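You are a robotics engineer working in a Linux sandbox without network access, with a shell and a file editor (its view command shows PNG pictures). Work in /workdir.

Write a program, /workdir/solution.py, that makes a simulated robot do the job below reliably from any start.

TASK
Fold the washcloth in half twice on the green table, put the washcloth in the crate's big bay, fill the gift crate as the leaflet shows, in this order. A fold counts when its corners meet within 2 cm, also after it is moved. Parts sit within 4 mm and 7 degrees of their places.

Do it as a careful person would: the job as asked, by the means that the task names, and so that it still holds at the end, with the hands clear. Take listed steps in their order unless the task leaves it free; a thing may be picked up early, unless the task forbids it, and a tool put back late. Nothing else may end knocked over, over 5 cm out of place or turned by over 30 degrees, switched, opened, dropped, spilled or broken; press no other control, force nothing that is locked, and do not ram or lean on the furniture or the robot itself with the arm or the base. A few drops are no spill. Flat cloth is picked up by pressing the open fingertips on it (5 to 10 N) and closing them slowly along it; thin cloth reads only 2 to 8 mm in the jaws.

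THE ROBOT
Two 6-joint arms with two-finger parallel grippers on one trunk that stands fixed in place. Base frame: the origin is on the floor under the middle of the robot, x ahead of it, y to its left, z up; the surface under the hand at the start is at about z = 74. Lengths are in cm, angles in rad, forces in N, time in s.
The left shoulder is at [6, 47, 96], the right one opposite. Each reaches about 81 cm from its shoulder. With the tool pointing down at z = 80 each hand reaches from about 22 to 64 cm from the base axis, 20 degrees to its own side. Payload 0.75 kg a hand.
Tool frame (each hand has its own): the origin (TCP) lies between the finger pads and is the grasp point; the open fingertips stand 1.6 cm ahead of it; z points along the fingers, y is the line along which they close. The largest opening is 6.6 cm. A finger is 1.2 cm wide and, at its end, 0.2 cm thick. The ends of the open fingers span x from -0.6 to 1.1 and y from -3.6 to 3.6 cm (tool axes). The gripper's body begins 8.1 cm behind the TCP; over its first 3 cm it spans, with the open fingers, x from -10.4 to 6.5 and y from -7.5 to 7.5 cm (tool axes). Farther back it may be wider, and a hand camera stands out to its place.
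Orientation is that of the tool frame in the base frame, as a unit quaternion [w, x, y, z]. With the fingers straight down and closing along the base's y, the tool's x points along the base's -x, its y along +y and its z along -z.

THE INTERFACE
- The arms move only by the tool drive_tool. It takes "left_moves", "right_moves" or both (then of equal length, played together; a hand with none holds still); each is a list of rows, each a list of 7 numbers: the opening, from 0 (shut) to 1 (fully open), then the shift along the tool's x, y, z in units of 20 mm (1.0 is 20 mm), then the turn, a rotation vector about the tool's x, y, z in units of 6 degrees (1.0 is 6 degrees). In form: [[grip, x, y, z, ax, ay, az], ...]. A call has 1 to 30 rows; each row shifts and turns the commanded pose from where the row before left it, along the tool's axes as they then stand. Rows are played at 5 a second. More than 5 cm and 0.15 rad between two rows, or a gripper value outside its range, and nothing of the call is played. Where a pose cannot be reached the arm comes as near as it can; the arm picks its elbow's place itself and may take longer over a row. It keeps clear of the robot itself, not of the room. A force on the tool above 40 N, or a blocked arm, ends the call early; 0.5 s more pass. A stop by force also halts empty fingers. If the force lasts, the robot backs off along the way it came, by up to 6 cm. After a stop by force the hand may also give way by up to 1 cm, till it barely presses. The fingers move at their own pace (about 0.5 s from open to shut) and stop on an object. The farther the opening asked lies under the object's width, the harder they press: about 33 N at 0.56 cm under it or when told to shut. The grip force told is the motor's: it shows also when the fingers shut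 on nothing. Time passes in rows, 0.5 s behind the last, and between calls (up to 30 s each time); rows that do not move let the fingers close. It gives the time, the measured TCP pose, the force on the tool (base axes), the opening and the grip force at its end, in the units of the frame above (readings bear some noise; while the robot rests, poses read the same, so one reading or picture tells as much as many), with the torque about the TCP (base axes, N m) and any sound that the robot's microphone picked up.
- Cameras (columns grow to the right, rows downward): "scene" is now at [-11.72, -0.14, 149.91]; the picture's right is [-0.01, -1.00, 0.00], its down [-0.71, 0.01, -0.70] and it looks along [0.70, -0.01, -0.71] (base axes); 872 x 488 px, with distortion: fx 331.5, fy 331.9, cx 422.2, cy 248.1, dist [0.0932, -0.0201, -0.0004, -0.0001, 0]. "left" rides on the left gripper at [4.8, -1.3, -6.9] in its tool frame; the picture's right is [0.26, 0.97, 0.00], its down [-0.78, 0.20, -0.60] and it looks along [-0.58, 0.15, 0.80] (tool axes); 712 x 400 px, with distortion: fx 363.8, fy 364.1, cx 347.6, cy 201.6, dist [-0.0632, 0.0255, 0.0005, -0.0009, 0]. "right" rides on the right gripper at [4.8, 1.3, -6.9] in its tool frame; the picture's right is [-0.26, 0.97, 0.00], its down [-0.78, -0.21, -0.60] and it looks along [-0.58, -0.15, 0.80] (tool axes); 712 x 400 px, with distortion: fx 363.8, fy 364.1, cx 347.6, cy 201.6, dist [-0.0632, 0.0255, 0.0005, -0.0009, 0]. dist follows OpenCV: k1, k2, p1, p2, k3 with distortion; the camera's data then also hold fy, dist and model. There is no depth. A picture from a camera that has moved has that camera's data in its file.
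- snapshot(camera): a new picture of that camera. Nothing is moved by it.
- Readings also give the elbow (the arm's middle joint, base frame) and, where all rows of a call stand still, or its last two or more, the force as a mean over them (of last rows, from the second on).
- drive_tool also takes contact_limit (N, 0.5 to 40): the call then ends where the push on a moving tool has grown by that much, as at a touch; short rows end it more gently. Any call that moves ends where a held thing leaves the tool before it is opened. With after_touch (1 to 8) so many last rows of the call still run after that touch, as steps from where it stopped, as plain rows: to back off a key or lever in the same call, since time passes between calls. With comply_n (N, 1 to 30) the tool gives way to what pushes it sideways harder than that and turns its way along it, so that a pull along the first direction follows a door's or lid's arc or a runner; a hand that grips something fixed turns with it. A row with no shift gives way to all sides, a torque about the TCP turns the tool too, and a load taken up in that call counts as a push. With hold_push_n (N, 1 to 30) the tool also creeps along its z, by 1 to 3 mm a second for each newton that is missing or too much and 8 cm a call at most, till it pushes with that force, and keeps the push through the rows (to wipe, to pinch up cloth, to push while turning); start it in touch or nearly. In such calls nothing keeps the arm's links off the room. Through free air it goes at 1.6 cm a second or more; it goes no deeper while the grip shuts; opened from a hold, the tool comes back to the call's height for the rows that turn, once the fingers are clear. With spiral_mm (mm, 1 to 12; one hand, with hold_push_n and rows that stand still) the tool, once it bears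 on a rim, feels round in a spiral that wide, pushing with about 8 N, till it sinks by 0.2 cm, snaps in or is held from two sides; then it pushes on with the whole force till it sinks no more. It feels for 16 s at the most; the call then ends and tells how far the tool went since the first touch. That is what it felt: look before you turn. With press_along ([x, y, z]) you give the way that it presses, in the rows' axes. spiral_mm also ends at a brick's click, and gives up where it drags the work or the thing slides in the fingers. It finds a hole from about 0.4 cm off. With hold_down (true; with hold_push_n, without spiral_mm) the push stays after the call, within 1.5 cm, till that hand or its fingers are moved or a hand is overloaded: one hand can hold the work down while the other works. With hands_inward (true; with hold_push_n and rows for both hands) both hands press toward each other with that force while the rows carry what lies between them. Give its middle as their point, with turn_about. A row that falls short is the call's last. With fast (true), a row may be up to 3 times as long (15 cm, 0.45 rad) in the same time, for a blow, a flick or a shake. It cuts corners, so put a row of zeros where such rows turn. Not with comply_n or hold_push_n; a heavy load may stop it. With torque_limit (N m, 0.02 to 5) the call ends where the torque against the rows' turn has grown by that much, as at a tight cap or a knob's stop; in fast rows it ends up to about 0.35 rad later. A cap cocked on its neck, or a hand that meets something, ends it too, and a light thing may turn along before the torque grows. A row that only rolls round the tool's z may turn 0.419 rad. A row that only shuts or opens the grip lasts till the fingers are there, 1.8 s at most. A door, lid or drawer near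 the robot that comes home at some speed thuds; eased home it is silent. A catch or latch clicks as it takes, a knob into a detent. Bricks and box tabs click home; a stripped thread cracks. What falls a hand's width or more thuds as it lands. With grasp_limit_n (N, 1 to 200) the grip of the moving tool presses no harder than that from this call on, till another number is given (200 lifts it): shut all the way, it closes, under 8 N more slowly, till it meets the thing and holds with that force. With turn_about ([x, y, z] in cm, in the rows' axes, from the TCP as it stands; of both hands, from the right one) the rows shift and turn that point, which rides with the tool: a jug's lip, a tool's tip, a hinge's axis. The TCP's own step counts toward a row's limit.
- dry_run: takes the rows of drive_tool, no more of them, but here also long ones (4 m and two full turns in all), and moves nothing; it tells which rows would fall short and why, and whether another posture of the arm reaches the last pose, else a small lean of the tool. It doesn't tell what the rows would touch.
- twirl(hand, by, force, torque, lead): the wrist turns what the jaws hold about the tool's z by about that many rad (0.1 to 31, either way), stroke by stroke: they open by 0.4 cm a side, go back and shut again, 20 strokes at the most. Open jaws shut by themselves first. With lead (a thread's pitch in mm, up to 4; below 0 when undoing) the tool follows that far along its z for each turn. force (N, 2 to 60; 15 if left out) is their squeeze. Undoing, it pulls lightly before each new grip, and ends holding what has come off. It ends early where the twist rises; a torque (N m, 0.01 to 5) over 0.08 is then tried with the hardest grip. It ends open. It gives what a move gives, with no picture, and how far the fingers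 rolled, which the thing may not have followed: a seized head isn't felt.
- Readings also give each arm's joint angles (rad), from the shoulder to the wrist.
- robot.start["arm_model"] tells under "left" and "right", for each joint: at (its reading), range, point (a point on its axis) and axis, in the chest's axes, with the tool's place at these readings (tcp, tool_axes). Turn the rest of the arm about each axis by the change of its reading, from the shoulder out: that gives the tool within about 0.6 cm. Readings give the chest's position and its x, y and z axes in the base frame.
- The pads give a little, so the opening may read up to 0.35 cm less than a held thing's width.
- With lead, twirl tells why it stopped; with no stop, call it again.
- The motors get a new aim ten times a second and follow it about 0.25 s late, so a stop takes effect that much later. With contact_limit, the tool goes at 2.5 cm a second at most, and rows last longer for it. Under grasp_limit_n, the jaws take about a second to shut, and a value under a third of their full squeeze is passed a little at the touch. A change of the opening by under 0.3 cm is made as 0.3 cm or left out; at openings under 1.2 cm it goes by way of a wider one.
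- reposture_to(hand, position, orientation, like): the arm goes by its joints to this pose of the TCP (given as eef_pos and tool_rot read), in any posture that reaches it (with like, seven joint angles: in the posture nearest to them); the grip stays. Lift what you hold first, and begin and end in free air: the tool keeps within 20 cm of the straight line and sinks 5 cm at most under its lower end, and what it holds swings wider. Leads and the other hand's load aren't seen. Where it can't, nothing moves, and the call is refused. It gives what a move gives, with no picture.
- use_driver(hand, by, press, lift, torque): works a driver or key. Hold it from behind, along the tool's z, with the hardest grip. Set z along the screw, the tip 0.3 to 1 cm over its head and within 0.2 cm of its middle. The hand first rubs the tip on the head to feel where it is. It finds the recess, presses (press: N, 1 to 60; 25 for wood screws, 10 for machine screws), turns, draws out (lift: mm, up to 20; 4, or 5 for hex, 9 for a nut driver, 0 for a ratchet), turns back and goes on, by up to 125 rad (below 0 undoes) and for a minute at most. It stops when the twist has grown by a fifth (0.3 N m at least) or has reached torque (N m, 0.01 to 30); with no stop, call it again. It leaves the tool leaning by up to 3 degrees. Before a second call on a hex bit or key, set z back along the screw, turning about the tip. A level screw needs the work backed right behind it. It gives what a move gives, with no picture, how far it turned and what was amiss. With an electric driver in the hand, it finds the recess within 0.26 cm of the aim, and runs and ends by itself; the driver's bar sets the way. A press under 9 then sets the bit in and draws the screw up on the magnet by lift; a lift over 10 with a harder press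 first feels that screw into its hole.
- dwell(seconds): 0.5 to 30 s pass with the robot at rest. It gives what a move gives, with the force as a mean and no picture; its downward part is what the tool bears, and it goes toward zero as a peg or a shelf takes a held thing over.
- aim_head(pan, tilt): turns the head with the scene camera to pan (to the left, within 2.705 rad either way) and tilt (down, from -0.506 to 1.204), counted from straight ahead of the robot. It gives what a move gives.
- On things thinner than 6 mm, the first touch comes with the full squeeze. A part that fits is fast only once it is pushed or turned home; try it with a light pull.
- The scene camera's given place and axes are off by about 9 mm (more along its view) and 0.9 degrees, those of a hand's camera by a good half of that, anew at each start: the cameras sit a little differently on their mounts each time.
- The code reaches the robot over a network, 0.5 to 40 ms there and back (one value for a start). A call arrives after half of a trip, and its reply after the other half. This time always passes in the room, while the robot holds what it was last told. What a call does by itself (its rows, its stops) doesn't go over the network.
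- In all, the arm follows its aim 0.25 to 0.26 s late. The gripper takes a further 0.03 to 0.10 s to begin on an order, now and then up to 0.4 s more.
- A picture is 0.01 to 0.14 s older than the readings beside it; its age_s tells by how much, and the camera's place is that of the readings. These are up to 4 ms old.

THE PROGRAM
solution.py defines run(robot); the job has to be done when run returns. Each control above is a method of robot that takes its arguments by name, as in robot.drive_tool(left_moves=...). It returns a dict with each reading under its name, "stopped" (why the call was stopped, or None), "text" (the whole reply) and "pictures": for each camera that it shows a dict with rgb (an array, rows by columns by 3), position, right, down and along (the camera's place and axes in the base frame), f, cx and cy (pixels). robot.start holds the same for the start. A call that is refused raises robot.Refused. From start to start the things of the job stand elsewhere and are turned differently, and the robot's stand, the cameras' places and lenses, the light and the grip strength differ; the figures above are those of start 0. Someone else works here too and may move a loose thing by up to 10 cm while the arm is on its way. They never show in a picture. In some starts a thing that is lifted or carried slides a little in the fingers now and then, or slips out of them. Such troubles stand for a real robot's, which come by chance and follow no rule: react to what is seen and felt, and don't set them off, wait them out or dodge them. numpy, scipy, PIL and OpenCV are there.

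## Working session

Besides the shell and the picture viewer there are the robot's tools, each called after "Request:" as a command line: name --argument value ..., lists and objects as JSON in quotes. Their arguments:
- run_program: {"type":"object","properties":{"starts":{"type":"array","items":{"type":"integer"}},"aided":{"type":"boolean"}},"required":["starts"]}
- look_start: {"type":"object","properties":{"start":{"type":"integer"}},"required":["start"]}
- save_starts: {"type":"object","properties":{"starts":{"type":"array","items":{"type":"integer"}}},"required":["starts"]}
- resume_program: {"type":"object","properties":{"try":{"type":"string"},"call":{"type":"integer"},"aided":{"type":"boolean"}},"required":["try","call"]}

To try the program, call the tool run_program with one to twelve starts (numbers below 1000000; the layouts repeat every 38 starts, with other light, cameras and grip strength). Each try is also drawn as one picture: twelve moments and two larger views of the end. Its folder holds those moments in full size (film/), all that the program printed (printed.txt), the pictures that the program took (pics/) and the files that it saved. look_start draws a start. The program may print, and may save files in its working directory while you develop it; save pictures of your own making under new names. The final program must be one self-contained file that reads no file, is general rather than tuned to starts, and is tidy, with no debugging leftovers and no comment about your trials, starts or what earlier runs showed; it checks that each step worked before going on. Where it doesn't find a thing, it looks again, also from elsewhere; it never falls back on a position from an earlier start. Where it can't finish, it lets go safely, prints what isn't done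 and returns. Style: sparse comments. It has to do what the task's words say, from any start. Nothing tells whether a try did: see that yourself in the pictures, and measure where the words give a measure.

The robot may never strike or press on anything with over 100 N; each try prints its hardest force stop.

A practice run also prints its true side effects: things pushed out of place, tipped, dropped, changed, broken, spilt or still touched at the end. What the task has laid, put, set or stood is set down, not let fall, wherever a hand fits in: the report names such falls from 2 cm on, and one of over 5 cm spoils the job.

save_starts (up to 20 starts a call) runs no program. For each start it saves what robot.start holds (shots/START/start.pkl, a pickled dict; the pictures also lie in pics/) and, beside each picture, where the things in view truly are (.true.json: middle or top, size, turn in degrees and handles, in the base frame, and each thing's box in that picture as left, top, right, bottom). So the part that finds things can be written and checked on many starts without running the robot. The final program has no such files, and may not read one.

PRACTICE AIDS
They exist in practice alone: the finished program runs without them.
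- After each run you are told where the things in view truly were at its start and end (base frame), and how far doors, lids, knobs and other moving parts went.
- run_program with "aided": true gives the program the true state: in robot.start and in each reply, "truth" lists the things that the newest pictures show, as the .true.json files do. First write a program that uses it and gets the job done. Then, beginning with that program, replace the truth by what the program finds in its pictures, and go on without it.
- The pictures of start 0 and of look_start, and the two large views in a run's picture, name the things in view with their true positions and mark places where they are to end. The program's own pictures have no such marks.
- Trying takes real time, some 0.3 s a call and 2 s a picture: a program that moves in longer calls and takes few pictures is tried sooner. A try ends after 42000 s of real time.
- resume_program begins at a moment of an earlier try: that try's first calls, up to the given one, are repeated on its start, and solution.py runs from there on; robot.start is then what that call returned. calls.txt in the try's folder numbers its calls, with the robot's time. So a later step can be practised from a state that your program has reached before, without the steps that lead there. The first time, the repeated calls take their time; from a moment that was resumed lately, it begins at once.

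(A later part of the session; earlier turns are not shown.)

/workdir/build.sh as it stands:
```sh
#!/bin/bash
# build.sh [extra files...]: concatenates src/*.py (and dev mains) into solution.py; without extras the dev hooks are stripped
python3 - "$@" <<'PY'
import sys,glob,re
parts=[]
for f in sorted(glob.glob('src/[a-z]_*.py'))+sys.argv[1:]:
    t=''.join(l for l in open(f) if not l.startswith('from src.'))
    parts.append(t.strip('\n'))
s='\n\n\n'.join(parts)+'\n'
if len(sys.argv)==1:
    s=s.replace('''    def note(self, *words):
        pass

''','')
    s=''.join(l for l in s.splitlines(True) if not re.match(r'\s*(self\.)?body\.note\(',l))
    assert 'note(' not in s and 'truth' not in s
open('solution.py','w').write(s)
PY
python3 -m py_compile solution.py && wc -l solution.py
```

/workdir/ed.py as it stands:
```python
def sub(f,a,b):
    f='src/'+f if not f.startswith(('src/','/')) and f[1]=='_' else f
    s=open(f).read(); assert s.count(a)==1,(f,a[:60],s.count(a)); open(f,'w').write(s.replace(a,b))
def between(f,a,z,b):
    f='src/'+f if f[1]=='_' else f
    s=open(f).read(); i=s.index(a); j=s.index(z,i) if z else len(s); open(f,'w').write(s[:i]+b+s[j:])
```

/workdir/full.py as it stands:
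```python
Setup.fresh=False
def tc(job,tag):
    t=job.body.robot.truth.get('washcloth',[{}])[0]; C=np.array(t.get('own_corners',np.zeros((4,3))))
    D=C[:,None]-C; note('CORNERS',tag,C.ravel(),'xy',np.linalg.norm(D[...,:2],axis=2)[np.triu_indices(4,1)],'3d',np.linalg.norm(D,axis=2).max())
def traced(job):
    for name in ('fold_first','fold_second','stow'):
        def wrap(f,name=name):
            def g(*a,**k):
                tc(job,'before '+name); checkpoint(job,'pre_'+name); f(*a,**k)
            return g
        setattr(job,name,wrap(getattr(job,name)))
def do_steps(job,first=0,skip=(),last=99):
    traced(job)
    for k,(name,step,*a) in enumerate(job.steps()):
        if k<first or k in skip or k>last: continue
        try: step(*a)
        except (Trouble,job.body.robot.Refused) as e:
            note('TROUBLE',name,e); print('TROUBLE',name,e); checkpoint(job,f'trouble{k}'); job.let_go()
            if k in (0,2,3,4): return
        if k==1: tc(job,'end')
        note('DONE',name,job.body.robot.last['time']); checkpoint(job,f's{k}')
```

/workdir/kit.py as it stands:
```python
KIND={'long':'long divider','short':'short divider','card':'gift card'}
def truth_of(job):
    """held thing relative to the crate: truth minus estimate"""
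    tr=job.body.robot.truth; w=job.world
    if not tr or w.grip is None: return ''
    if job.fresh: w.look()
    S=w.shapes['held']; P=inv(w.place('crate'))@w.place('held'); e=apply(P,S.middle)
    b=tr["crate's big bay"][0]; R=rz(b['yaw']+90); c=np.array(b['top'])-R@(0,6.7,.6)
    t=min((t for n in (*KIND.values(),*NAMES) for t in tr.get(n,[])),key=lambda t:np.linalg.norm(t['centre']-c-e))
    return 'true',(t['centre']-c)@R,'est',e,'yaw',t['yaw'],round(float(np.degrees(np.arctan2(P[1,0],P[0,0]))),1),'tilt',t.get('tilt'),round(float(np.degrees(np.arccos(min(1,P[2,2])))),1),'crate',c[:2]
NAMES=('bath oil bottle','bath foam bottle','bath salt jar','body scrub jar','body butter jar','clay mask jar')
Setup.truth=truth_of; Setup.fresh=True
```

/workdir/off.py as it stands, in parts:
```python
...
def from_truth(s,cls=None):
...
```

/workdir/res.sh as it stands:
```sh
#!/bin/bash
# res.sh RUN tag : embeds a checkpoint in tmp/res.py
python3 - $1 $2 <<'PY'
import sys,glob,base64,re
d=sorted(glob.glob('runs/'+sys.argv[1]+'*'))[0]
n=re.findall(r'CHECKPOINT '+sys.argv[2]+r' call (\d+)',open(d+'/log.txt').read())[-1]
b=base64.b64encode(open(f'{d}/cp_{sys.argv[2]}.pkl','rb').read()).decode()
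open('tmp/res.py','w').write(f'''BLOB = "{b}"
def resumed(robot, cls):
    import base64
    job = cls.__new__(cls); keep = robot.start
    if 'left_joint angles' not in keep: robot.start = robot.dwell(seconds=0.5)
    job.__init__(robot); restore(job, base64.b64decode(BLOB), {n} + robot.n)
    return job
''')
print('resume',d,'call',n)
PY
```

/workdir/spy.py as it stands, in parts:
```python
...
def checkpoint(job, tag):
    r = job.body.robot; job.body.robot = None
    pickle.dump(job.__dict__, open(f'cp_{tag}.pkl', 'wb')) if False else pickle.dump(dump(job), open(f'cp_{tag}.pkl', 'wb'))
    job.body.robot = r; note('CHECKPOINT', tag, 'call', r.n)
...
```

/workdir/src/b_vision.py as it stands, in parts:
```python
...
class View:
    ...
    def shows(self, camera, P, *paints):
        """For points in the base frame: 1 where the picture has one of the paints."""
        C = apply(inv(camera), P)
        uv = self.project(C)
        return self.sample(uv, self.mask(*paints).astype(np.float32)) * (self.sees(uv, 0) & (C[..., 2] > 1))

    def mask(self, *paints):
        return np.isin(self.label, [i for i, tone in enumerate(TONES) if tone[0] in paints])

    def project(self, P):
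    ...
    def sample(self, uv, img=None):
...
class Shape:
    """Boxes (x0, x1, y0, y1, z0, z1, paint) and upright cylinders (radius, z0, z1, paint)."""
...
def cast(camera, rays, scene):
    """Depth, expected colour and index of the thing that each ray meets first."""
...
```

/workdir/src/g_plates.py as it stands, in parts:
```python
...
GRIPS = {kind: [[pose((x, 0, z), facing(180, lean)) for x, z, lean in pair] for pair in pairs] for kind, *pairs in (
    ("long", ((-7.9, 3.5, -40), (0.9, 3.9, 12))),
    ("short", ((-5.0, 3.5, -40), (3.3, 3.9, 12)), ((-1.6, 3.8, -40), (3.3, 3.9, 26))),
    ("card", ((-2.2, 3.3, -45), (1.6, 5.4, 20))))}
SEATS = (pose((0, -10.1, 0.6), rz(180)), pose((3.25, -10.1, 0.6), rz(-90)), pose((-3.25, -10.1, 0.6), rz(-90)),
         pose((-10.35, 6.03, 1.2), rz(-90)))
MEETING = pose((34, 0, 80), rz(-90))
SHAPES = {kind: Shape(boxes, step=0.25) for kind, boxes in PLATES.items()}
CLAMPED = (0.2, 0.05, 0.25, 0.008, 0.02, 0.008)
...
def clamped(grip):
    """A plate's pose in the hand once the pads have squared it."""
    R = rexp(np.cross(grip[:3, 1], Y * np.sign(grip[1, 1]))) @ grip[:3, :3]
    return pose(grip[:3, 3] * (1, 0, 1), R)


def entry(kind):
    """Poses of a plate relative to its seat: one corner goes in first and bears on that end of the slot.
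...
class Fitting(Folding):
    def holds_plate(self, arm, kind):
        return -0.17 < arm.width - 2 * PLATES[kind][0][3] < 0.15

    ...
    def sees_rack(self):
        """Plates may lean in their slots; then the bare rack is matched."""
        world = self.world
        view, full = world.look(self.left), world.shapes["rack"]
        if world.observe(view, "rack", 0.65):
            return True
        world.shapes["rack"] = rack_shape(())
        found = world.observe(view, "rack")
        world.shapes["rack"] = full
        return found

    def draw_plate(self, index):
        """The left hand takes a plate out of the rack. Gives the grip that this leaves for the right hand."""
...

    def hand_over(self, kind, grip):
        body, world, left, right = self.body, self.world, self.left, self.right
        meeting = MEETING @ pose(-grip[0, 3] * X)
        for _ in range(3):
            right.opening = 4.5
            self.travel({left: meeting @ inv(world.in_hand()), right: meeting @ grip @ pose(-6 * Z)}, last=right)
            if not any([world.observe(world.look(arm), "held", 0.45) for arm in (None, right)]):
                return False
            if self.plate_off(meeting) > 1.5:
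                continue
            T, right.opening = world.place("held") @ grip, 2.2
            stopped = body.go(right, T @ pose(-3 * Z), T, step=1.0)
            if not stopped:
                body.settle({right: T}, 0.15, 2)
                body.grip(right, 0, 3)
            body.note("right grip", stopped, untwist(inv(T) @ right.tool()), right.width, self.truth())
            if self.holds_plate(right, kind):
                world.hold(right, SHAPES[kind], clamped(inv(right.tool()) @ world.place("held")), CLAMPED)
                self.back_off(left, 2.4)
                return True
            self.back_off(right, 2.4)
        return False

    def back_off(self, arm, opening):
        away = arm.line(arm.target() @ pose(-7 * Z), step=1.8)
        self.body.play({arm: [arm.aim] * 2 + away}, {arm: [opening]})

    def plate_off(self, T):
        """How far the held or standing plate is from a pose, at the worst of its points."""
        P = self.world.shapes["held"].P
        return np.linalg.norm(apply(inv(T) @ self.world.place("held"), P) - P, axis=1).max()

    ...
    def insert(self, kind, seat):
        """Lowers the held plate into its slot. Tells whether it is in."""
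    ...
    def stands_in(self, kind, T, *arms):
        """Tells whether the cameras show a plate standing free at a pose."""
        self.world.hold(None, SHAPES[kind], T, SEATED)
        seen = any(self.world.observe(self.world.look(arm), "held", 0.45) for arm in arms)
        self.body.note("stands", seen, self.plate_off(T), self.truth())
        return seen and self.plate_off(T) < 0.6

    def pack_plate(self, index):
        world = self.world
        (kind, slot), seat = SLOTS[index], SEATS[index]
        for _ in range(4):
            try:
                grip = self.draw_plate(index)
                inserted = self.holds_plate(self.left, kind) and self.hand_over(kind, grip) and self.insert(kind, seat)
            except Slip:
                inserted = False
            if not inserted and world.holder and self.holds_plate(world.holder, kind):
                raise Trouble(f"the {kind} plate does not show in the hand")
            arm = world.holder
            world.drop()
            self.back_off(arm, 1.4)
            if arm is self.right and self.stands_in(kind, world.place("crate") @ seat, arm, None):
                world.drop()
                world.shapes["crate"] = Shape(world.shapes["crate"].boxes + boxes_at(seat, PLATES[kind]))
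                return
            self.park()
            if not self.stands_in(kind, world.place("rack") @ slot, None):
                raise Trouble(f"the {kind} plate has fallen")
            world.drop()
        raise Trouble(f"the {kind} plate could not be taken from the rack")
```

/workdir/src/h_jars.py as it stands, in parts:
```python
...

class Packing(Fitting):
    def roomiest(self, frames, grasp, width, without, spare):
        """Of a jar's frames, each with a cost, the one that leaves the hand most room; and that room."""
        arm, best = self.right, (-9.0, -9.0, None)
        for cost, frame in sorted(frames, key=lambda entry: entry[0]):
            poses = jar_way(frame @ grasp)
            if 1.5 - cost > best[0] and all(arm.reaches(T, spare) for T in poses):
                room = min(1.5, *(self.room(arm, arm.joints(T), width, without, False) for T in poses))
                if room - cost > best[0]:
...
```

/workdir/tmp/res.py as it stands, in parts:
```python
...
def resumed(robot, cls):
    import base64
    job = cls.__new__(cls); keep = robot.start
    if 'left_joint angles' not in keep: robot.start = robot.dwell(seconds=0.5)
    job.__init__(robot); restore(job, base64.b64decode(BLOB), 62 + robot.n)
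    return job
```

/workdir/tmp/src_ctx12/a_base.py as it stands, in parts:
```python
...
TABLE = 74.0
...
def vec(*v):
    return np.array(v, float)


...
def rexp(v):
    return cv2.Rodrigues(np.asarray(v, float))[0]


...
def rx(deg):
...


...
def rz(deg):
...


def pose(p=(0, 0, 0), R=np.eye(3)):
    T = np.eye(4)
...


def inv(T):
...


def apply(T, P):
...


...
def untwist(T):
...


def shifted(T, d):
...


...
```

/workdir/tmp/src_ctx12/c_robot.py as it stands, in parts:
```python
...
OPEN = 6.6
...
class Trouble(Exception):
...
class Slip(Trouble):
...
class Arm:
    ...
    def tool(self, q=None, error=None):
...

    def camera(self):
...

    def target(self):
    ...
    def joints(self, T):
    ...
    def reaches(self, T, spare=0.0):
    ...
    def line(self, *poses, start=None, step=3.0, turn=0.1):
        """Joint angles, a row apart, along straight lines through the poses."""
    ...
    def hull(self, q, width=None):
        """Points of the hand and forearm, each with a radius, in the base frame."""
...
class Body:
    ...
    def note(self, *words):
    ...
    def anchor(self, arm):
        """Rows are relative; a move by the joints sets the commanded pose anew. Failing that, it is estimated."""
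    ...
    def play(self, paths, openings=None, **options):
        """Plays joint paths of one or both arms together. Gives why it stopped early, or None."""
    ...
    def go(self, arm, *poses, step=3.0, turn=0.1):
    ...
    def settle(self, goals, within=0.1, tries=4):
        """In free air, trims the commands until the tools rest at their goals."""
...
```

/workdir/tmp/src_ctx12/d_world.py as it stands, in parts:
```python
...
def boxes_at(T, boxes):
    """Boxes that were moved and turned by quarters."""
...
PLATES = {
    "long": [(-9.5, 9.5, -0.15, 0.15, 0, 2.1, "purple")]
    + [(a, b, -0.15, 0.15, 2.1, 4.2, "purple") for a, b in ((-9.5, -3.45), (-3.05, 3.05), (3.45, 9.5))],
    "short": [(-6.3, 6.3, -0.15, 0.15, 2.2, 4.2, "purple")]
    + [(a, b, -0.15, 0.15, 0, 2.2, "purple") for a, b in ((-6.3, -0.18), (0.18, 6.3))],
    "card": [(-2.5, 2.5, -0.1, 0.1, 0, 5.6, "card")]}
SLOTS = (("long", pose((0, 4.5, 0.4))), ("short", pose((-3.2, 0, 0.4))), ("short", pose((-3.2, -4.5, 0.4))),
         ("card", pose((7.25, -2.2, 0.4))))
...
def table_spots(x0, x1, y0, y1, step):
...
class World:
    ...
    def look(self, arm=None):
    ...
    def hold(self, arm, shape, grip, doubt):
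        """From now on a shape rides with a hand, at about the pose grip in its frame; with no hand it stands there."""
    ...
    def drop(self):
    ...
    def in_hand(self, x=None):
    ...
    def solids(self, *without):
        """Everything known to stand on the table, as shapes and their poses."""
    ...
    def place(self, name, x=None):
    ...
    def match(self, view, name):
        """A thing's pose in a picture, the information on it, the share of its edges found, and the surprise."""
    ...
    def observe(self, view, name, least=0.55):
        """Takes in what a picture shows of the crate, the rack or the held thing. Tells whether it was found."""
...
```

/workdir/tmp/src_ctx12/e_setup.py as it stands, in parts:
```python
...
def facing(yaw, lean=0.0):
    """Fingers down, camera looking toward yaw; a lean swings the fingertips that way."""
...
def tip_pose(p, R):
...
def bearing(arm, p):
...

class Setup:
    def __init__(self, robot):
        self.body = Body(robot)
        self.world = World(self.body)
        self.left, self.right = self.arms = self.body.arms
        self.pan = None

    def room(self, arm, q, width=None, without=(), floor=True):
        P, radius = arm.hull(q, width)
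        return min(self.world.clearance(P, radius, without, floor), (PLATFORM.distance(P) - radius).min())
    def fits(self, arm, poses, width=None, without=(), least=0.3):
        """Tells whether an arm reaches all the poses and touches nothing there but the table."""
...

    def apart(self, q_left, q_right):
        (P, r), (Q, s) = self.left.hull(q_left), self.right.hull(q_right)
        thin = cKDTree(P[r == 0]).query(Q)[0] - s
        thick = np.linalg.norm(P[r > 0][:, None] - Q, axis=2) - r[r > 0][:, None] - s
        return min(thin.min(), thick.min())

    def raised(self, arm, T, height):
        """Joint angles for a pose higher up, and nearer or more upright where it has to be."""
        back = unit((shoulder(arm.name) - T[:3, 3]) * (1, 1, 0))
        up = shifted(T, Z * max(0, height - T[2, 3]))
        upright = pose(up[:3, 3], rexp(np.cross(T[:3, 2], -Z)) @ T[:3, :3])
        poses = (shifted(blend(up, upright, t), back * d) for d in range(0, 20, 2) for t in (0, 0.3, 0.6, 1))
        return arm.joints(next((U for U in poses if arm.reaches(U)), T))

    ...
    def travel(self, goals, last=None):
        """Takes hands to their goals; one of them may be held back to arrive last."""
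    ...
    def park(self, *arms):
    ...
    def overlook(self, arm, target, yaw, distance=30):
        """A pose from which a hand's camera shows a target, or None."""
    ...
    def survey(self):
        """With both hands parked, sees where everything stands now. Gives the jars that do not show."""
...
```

```bash
cd /workdir && python3 - <<'E'
from ed import *
between('g_plates.py','    def hand_over(self','    def back_off','''    def hand_over(self, kind, taker, grip, meeting):
        """The other hand takes the held plate by its faces. Tells whether it has it."""
        body, world, giver = self.body, self.world, self.world.holder
        for _ in range(3):
            taker.opening = 4.5
            self.travel({giver: meeting @ inv(world.in_hand()), taker: meeting @ grip @ pose(-6 * Z)}, last=taker)
            if not any([world.observe(world.look(arm), "held", 0.45) for arm in (None, taker)]):
                return False
            if self.plate_off(meeting) > 1.5:
                continue
            if self.clamp(kind, taker, grip):
                self.back_off(giver, min(OPEN, giver.width + 2.1))
                return True
        return False

    def clamp(self, kind, arm, grip):
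        """Closes a hand on the faces of the plate before it. Tells whether it holds."""
        body, world = self.body, self.world
        T, arm.opening = world.place("held") @ grip, 2.2
        stopped = body.go(arm, T @ pose(-3 * Z), T, step=1.0)
        if not stopped:
            body.settle({arm: T}, 0.15, 2)
            body.grip(arm, 0, 3)
        body.note("clamp", arm.name, stopped, untwist(inv(T) @ arm.tool()), arm.width, self.truth())
        if not self.holds_plate(arm, kind):
            self.back_off(arm, 2.4)
            return False
        world.hold(arm, SHAPES[kind], clamped(inv(arm.tool()) @ world.place("held")), CLAMPED)
        return True

''')
between('g_plates.py','    def pack_plate(self',None,'''
# A plate that has got away

FLIP = pose(R=rz(180))
FLAT = {kind: pose(R=rx(90)) @ pose(-shape.middle) for kind, shape in SHAPES.items()}
ASTRAY = (0.8, 0.7, 0.8, 0.12, 0.07, 0.05)
PINCHED = (0.2, 0.15, 0.2, 0.02, 0.03, 0.03)
# Slots and print, which tell a plate's top from its bottom
MARKS = {"long": list(product((-3.25, 3.25), [0.1], (2.6, 3.1, 3.6))), "short": list(product([0], [0.1], (0.5, 1, 1.5))),
         "card": list(product(np.linspace(-1.6, 1.6, 17), [0.1], (3.8, 4.0, 4.2, 4.4)))}


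def locate_plate(view, camera, kind, spots, known):
    """The pose in which a flat plate's colour best fills its outline, or None; known upright things are left out."""
    paints = ("white",) if kind == "card" else ("purple", "pink")
    v, u = np.nonzero(view.mask(*paints))
    rays = view.rays(np.c_[u, v])
    upright = apply(camera, rays * cast(camera, rays, known)[0][:, None])[:, 2] > TABLE + 1.6
    view.label[v[upright], u[upright]] = -1
    spots = spots[view.shows(camera, spots, *paints) > 0.5]
    rim = np.array([(x, y, 0) for x, y in product((-1, -0.7, -0.35, 0, 0.35, 0.7, 1), repeat=2) if 1 in (abs(x), abs(y))])
    half, best = apply(FLAT[kind], SHAPES[kind].P).max(0), (0.4, None)
    for yaw in range(0, 180, 4) if len(spots) else ():
        inside, outside = (view.shows(camera, spots[:, None] + (rim * (half + d)) @ rz(yaw).T, *paints).mean(1)
                           for d in (-0.5, 0.7))
        if (inside - outside).max() > best[0]:
            best = (inside - outside).max(), pose(spots[np.argmax(inside - outside)], rz(yaw)) @ FLAT[kind]
    return best[1]


def edge_grips(kind):
    """Poses of a hand that has a flat plate's edges between its fingertips, and how far these are apart."""
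    spots, turn, span = {"long": (((-4.5, 0), (4.5, 0), (-7.5, 0), (7.5, 0)), 0, 4.2),
                         "short": (((-2, 0), (2, 0), (-4.5, 0), (4.5, 0)), 0, 4.2), "card": (((0, 1.2),), 90, 5.0)}[kind]
    return [inv(FLAT[kind]) @ tip_pose(vec(*spot, -PLATES[kind][0][3]), facing(turn + yaw, lean)) @ pose(-0.35 * X)
            for lean in (0, 10, -10, 20, -20) for spot in spots for yaw in (0, 180)], span


class Retrieving(Fitting):
    def find_plate(self, kind, *places):
        """Looks for a plate, upright near one of the places or lying anywhere, and then from close by."""
        world, shape = self.world, SHAPES[kind]

        def rate(view, T):
            world.hold(None, shape, T, ASTRAY)
            M, _, share, _ = world.match(view, "held")
            face, marks = (view.sample(view.project(apply(M, P))) for P in (shape.middle + 0.7 * (shape.P - shape.middle),
                                                                             MARKS[kind]))
            contrast = np.linalg.norm(marks - np.median(face, 0), axis=1).mean()
            self.body.note("rate", T[:3, 3], share, contrast)
            return share + min(0.3, contrast / 150) * (view.arm is not None)

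        self.survey()
        scene = world.look()
        spots = table_spots(world.front, 70, world.right_end, 60, 0.4) + 0.8 * Z
        flat = locate_plate(scene, world.camera(scene), kind, spots, world.solids())
        for T in sorted([*places, *([] if flat is None else [flat])], key=lambda T: -rate(scene, T)):
            middle = apply(T, shape.middle)
            arm = self.left if middle[1] > 0 else self.right
            above = self.overlook(arm, middle, bearing(arm, middle), 24)
            world.drop()
            if above is None:
                continue
            self.travel({arm: above})
            view = world.look(arm)
            turns = range(0, 360, 90 if kind == "card" else 180) if T is flat else [0]
            T = max((T @ inv(FLAT[kind]) @ pose(R=rz(turn)) @ FLAT[kind] for turn in turns), key=lambda U: rate(view, U))
            world.hold(None, shape, T, ASTRAY)
            found = world.observe(view, "held") and (world.observe(scene, "held") or T is flat)
            self.body.note("found", found, world.place("held"), self.truth())
            self.park()
            if found:
                return
        world.drop()
        raise Trouble(f"the {kind} plate has fallen and was not found")

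    def pass_plan(self, kind, giver, held):
        """A meeting at which the other hand can take a plate that is held by its edges, or None.
        Gives the taker, its pair of grips, the plate's end that these count from, and the meeting."""
        taker = self.left if giver is self.right else self.right
        for roll, yaw, end, pair in product((45, -45, 60, -60, 30, -30), range(0, 360, 30), (pose(), FLIP), GRIPS[kind]):
            meeting = pose((37, 0, 87), rz(yaw) @ rx(roll)) @ pose(-SHAPES[kind].middle)
            poses = {giver: meeting @ inv(held @ end), taker: meeting @ pair[taker is self.right]}
            if all(arm.reaches(T, 0.15) and arm.reaches(T @ pose(-7 * Z), 0.05) for arm, T in poses.items()):
                hulls = (arm.hull(arm.joints(T), 2.4 if arm is taker else OPEN) for arm, T in poses.items())
                if apart(*hulls) > 0.5:
                    return taker, pair, end, meeting
        return None

    def pinch_edges(self, kind, arm, grip, span):
        """Presses the fingertips down on either side of the lying plate and lifts it. Tells whether they hold."""
        body, world = self.body, self.world
        T = world.place("held") @ grip
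        body.go(arm, T @ pose(-0.8 * Z), step=1.0)
        body.settle({arm: T @ pose(-0.8 * Z)}, 0.1)
        if not body.play({arm: arm.line(T, step=0.3) + [arm.joints(T)] * 3}, hold_push_n=4):
            body.grip(arm, 0, 4, hold_push_n=3)
        body.note("edges", untwist(inv(T) @ arm.tool()), arm.width)
        if abs(arm.width - span + 0.15) > 0.4:
            body.grip(arm, span + 1.4)
        body.go(arm, shifted(T, 1.5 * Z), shifted(T, 4 * Z), step=0.8)
        body.anchor(arm)
        body.note("edges lifted", arm.width, self.truth())
        if abs(arm.width - span + 0.15) > 0.4:
            return False
        world.hold(arm, SHAPES[kind], inv(grip), PINCHED)
        return True

    def approach(self, arm, grip, opening):
        """Tells whether the hand, from just before its grip, sees the plate where it was."""
        before, arm.opening = self.world.place("held"), opening
        self.travel({arm: before @ grip @ pose(-6 * Z)})
        return self.world.observe(self.world.look(arm), "held", 0.45) and self.plate_off(before) < 1

    def take_lying(self, kind):
        """One hand lifts the plate by its edges and the other takes it by its faces. Gives the right hand's grip."""
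        world, (grips, span) = self.world, edge_grips(kind)
        flat = world.place("held") @ inv(FLAT[kind])
        if flat[2, 2] > 0.997:
            flat[:3, :3] = rexp(np.cross(flat[:3, 2], Z)) @ flat[:3, :3]
            world.hold(None, SHAPES[kind], flat @ FLAT[kind], (0.2, 0.2, 0.2, 1e-3, 0.02, 1e-3))
        for arm, grip in product(self.arms, grips):
            T = world.place("held") @ grip
            if self.fits(arm, [T @ pose(-0.7 * Z), T @ pose(-6 * Z), shifted(T, 4 * Z)], span + 1.4, least=0.15):
                plan = self.pass_plan(kind, arm, inv(grip))
                if plan:
                    break
        else:
            raise Trouble(f"the fallen {kind} plate is out of reach")
        taker, pair, end, meeting = plan
        if self.approach(arm, grip, span + 1.4) and self.pinch_edges(kind, arm, grip, span):
            world.hold(arm, SHAPES[kind], world.in_hand() @ end, PINCHED)
            if self.hand_over(kind, taker, pair[taker is self.right], meeting):
                self.park(arm)
        return pair[1]

    def take_upright(self, kind):
        """Takes a plate that stands or leans by its faces. Gives the right hand's grip."""
        world, plate = self.world, self.world.place("held")
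        for arm, pair, end in product(self.arms[::-1], GRIPS[kind], (pose(), FLIP)):
            grip = pair[arm is self.right]
            T = plate @ end @ grip
            if self.fits(arm, [T, T @ pose(-6 * Z), shifted(T, 5 * Z)], 2.2, least=0.15):
                break
        else:
            raise Trouble(f"the {kind} plate stands out of reach")
        world.hold(None, SHAPES[kind], plate @ end, CLAMPED)
        if self.approach(arm, grip, 4.5) and self.clamp(kind, arm, grip):
            self.body.go(arm, shifted(arm.target(), 5.5 * plate[:3, 2]), step=0.7)
        return pair[1]

    def pack_plate(self, index):
        world, take = self.world, lambda _: self.draw_plate(index)
        (kind, slot), seat = SLOTS[index], SEATS[index]
        for _ in range(6):
            try:
                grip = take(kind)
                if world.holder is self.left and self.holds_plate(self.left, kind):
                    self.hand_over(kind, self.right, grip, MEETING @ pose(-grip[0, 3] * X))
                inserted = world.holder is self.right and self.holds_plate(self.right, kind) and self.insert(kind, seat)
            except Slip:
                inserted = False
            arm = world.holder
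            if arm and not inserted and arm.width > 0.04:
                raise Trouble(f"the {kind} plate does not show in the hand")
            world.drop()
            if arm:
                self.back_off(arm, 1.4)
            if arm is self.right and self.stands_in(kind, world.place("crate") @ seat, arm, None):
                world.drop()
                world.shapes["crate"] = Shape(world.shapes["crate"].boxes + boxes_at(seat, PLATES[kind]))
                return
            world.drop()
            self.find_plate(kind, world.place("rack") @ slot, world.place("crate") @ seat)
            take = self.take_lying if abs(world.place("held")[2, 1]) > 0.7 else self.take_upright
        raise Trouble(f"the {kind} plate could not be put in")
''')
sub('h_jars.py','class Packing(Fitting)','class Packing(Retrieving)')
between('e_setup.py','    def apart(self','    def raised','')
sub('e_setup.py','''class Setup:
''','''def apart(one, other):
    """The distance between two arms' hulls."""
    (P, r), (Q, s) = one, other
    thin = cKDTree(P[r == 0]).query(Q)[0] - s
    thick = np.linalg.norm(P[r > 0][:, None] - Q, axis=2) - r[r > 0][:, None] - s
    return min(thin.min(), thick.min())


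class Setup:
''')
E
cat > t52.py <<'E'
from off import *
import time
job,t=from_truth(7,Job)
for kind in PLATES:
    grips,span=edge_grips(kind)
    for arm in job.arms:
        out=[];t0=time.time()
        for g in grips:
            p=job.pass_plan(kind,arm,inv(g))
            out.append('-' if p is None else '%d/%d'%(np.degrees(np.arcsin(p[3][2,1])).round(),np.degrees(np.arctan2(p[3][1,0],p[3][0,0])).round()))
        print(kind,arm.name,' '.join(out),'%.1fs'%(time.time()-t0))
E
python3 t52.py; grep -n "apart(" src/*.py
```

```text
long left 60/0 60/0 -60/180 -60/180 60/0 -45/-120 60/0 60/0 60/0 60/0 -60/180 -60/180 60/0 60/0 -60/180 60/0 60/0 60/0 -60/180 -45/-120 60/0 -45/-120 -45/-150 -45/-120 60/-90 - - -60/180 45/-90 60/0 -60/120 -60/-150 - 60/-90 -45/-150 - 60/0 45/-90 -45/-150 -45/-120 0.5s
long right -45/-90 45/-150 45/-120 45/-150 -45/-90 -45/0 45/-120 45/-150 -45/-90 45/-150 -45/-90 45/-150 -45/-90 -45/0 45/-120 45/-150 -45/-90 -45/0 45/-150 45/-150 -45/-90 -45/0 45/-150 45/-150 -45/-90 45/-150 -45/-90 45/-150 -45/-90 -45/30 30/-150 45/-150 45/-120 -45/0 45/-150 45/-150 -45/-90 -45/0 45/-150 45/-150 0.3s
short left 60/-30 30/0 -60/150 -45/-120 60/-30 30/0 -60/150 -45/-90 60/-30 30/0 -60/120 -45/-90 60/-30 30/0 -60/150 -45/-90 60/-30 30/0 -60/180 -45/-120 60/-30 30/0 -45/-90 -45/-120 60/-90 - -60/150 -45/-90 60/-90 30/0 -60/120 -45/-90 - 60/-90 -45/-150 - 60/-30 60/-90 -45/-150 -45/-120 1.1s
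short right -45/-90 45/-150 -45/-90 45/-150 -45/-90 -45/0 45/-120 45/-150 -45/-90 45/-150 -45/-90 45/-150 -45/-90 -45/0 60/180 45/-150 45/-120 -45/0 45/-120 45/-150 -45/-90 -45/0 45/-150 45/-150 -45/-90 45/-150 -45/-90 45/-150 -45/-90 -45/30 60/180 45/-150 45/-150 -45/0 45/-150 45/-150 -45/60 -45/0 45/-150 45/-150 0.4s
card left -45/-120 -45/-120 -45/-120 -45/-120 -45/-120 -45/-120 -45/-120 -45/-120 -45/-120 - 0.1s
card right - - - - - - - - 45/-150 - 0.5s
src/e_setup.py:30:def apart(one, other):
src/g_plates.py:296:                if apart(*hulls) > 0.5:
```

```bash
cd /workdir && python3 - <<'E'
from ed import *
between('g_plates.py','def edge_grips','class Retrieving','''def edge_grips(kind):
    """Poses of a hand that has a flat plate's edges between its fingertips, each with the width of that grip."""
    places = {"long": [(x, 0, 0, 4.2) for x in (-4.5, 4.5, -7.5, 7.5)], "short": [(x, 0, 0, 4.2) for x in (-2, 2, -4.5, 4.5)],
              "card": [(0, 1.2, 90, 5.0), (1.4, 0, 0, 5.6), (-1.4, 0, 0, 5.6)]}[kind]
    for lean, (x, y, yaw, span), turn in product((0, 10, -10, 20, -20), places, (0, 180)):
        T = tip_pose(vec(x, y, -PLATES[kind][0][3]), facing(yaw + turn, lean))
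        yield inv(FLAT[kind]) @ T @ pose(-0.35 * X), span


''')
between('g_plates.py','    def pass_plan','    def pinch_edges','''    def pass_plan(self, kind, giver, held):
        """How the other hand can take a plate that is held by its edges, each hand coming from its own side.
        Gives the taker, its pair of grips, the plate's end that these count from, and the meeting; or None."""
        taker, plans = self.left if giver is self.right else self.right, []
        for roll, yaw, end, pair in product(range(-75, 76, 15), range(0, 360, 15), (pose(), FLIP), GRIPS[kind]):
            meeting = pose((36, 0, 87), rz(yaw) @ rx(roll)) @ pose(-SHAPES[kind].middle)
            poses = {giver: meeting @ inv(held @ end), taker: meeting @ pair[taker is self.right]}
            spread = poses[self.right][1, 2] - poses[self.left][1, 2]
            if spread > 0.5 and all(arm.reaches(T, 0.1) and arm.reaches(T @ pose(-7 * Z)) for arm, T in poses.items()):
                plans.append((spread, poses, (taker, pair, end, meeting)))
        for _, poses, plan in sorted(plans, key=lambda entry: -entry[0]):
            if apart(*(arm.hull(arm.joints(T), 2.4 if arm is taker else 6) for arm, T in poses.items())) > 0.5:
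                return plan
        return None

''')
sub('g_plates.py','world, (grips, span) = self.world, edge_grips(kind)','world = self.world')
sub('g_plates.py','for arm, grip in product(self.arms, grips):','for arm, (grip, span) in product(self.arms, edge_grips(kind)):')
sub('g_plates.py','''            T = world.place("held") @ grip
            if self.fits(arm, [T @ pose(-0.7 * Z), T @ pose(-6 * Z), shifted(T, 4 * Z)], span + 1.4, least=0.15):''','''            T, opening = world.place("held") @ grip, min(OPEN, span + 1.4)
            if self.fits(arm, [T @ pose(-0.7 * Z), T @ pose(-6 * Z), shifted(T, 4 * Z)], opening, least=0.15):''')
sub('g_plates.py','self.approach(arm, grip, span + 1.4)','self.approach(arm, grip, opening)')
sub('g_plates.py','body.grip(arm, span + 1.4)','body.grip(arm, min(OPEN, span + 1.4))')
E
cat > t52.py <<'E'
from off import *
import time
job,t=from_truth(7,Job)
for kind in PLATES:
    for arm in job.arms:
        out=[];t0=time.time()
        for g,span in list(edge_grips(kind))[:16]:
            p=job.pass_plan(kind,arm,inv(g))
            if p:
                G=p[3]@inv(inv(g)@p[2]); K=p[3]@p[1][p[0] is job.right]; sp=(G[1,2]-K[1,2])*-arm.side
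            out.append('-' if p is None else '%d/%d/%.1f'%(np.degrees(np.arcsin(p[3][2,1])).round(),np.degrees(np.arctan2(p[3][1,0],p[3][0,0])).round(),sp))
        print(kind,arm.name,' '.join(out),'%.1fs'%(time.time()-t0))
E
python3 t52.py
```

```text
long left 30/-15/1.4 30/-15/1.4 -45/-165/1.4 -30/-165/1.4 30/-15/1.4 30/-15/1.4 -45/-165/1.4 -30/-165/1.4 30/-15/1.4 30/0/1.3 -30/180/1.3 -30/-165/1.4 30/-15/1.4 -30/-165/1.4 30/-15/1.4 -30/-165/1.4 0.7s
long right 30/-150/1.4 30/-150/1.4 30/-150/1.4 30/-150/1.4 -15/-15/1.3 -15/-15/1.3 30/-150/1.4 30/-150/1.4 -60/-45/1.4 45/-150/1.5 -60/-45/1.4 45/-150/1.5 -60/-45/1.4 -45/0/1.2 30/-150/1.3 45/-150/1.5 0.8s
short left 30/-15/1.4 30/-15/1.4 -30/-165/1.4 -30/-165/1.4 30/-15/1.4 30/-15/1.4 -45/-165/1.4 -30/-165/1.4 30/-30/1.4 30/0/1.3 -30/180/1.3 -60/-150/1.4 30/-30/1.4 30/0/1.3 -30/180/1.3 -60/-150/1.4 1.4s
short right 30/-150/1.4 30/-150/1.4 30/-150/1.4 30/-150/1.4 -60/-30/1.3 -60/-30/1.3 30/-150/1.4 30/-150/1.4 -60/-30/1.4 45/-150/1.5 -60/-30/1.4 45/-150/1.5 -60/-30/1.4 -45/0/1.2 30/-165/1.3 45/-150/1.5 1.5s
card left -30/-165/1.4 -30/-165/1.4 -30/-165/1.4 - - 30/-15/1.4 30/-15/1.3 60/-15/1.5 - -30/-165/1.4 30/-15/1.4 - 60/-15/1.5 30/-15/1.3 -30/-165/1.4 - 1.2s
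card right - - 30/-150/1.4 30/-150/1.4 -15/-15/1.3 -15/-15/1.3 - - 30/-150/1.3 30/-150/1.5 -60/-45/1.4 -30/0/1.2 - - 30/-150/1.5 30/-150/1.3 1.4s
```

```bash
cd /workdir && cat > m36.py <<'E'
def dropper(job, plan):
    """plan: index -> 'rack' | ('left',x,y,z,yaw) | ('right',x,y,z,yaw) | 'hover'"""
    state={}
    def drop(arm):
        job.body.grip(arm,0.9,3); job.body.grip(arm,0,3); job.world.look()
        note('DROPPED',[(t['centre'],t['yaw'],t.get('tilt')) for n in KIND.values() for t in job.body.robot.truth.get(n,[])]); checkpoint(job,'drop%d'%state['i']); raise Slip('test')
    pp,dp,ins,ent=job.pack_plate,job.draw_plate,job.insert,job.enter
    def pack_plate(i): state['i']=i; state['how']=plan.get(i); pp(i)
    def there(arm,how):
        job.travel({arm:pose(how[1:4],rz(how[4]))@inv(job.world.in_hand())}); state['how']=None; drop(arm)
    def draw_plate(i):
        g=dp(i); how=state['how']
        if how=='rack': state['how']=None; drop(job.left)
        if how and how[0]=='left': there(job.left,how)
        return g
    def insert(k,s):
        how=state['how']
        if how and how[0]=='right': job.park(job.left); there(job.right,how)
        return ins(k,s)
    def enter(k,w):
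        if state['how']=='hover': state['how']=None; drop(job.right)
        return ent(k,w)
    job.pack_plate,job.draw_plate,job.insert,job.enter=pack_plate,draw_plate,insert,enter
E
cat > m37.py <<'E'
@guarded
def run(robot):
    job=resumed(robot,Job); Setup.fresh=False
    dropper(job,{0:('left',36,12,80,-90),1:'rack',2:('right',36,-3,81,-120),3:('left',34,2,80,-90)})
    do_steps(job,first=2,skip=range(5,11))
E
./res.sh 075_start119 s1; ./build.sh spy.py tmp/res.py kit.py full.py m36.py m37.py
```

```text
resume runs/075_start119 call 88
2364 solution.py
```

Request:
resume_program --try "075_start119" --call 88 --aided true

```text
start 119: the program ran to its end; ended at 366 s after 147 calls; force stops 0; side effects: gc short0 is still touched; picture: runs/077_start119/film.png
truly, at the start (base frame, cm): washcloth middle [46.5, 0.1, 74.4], its own corners [[31.6, 14.8, 74.3], [31.6, -14.6, 74.3], [60.8, -14.4, 74.4], [61.4, 14.6, 74.3]], 99% lying open; green table top [65.5, -8.0, 74.0], turned -90.0 degrees; crate's big bay top [38.3, -28.3, 74.6], turned -90.0 degrees; long divider middle [40.1, 31.7, 76.5], turned -64.0 degrees; short divider middle [34.6, 32.6, 76.5], turned -64.0 degrees; short divider middle [30.6, 30.7, 76.5], turned -64.0 degrees; gift card middle [37.2, 22.3, 77.2], turned -64.0 degrees; bath oil bottle middle [67.8, -32.3, 78.9], turned -82.0 degrees; bath foam bottle middle [69.7, -42.9, 78.9], turned 36.0 degrees; bath salt jar middle [53.9, -19.5, 77.7], turned -65.0 degrees; body scrub jar middle [54.1, -43.2, 77.7], turned 61.0 degrees; body butter jar middle [64.9, -18.2, 77.2], turned -180.0 degrees; clay mask jar middle [53.9, -28.8, 77.2], turned -22.0 degrees; gift crate middle [38.0, -35.0, 76.6],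 turned -90.0 degrees; divider rack middle [36.0, 29.8, 74.7], turned -64.0 degrees
truly, at the end (base frame, cm): washcloth middle [40.1, -26.0, 75.9], its own corners [[46.4, -19.3, 75.0], [46.7, -19.6, 77.3], [47.0, -18.8, 77.1], [47.3, -18.8, 75.7]], 24% lying open; green table top [65.5, -8.0, 74.0], turned -90.0 degrees; crate's big bay top [38.3, -28.3, 74.6], turned -90.0 degrees; long divider middle [38.4, -45.0, 76.7], turned 0.0 degrees; short divider middle [41.6, -45.0, 76.7], turned 90.0 degrees; gift card middle [31.9, 12.9, 77.6], turned 91.0 degrees; bath oil bottle middle [67.8, -32.3, 78.9], turned -82.0 degrees; bath foam bottle middle [69.7, -42.9, 78.9], turned 36.0 degrees; bath salt jar middle [53.9, -19.5, 77.7], turned -65.0 degrees; body scrub jar middle [54.1, -43.2, 77.7], turned 61.0 degrees; body butter jar middle [64.9, -18.2, 77.2], turned -180.0 degrees; clay mask jar middle [53.9, -28.8, 77.2], turned -22.0 degrees; gift crate middle [38.0, -35.0, 76.6], turned -90.0 degrees
TROUBLE the second short divider the hand does not get to the plate in the rack
```

```bash
cd /workdir && cat lg.sh; ./lg.sh 077 "DROP\|rate\|found\|edges\|clamp\|TROUBLE\|STOP\|DONE\|stands\|left grip\|observe held\|Trace\|Error" 230
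```

```text
#!/bin/bash
# lg.sh RUN [pattern]: short view of logs
for f in runs/$1*/log.txt; do echo "== $f"; grep -E "${2:-TROUBLE|STOPPED|REFUSED|CORNERS|DONE|wide|placed|seated|Error|line [0-9]}" $f | cut -c1-${3:-170}; done
== runs/077_start119/log.txt
```

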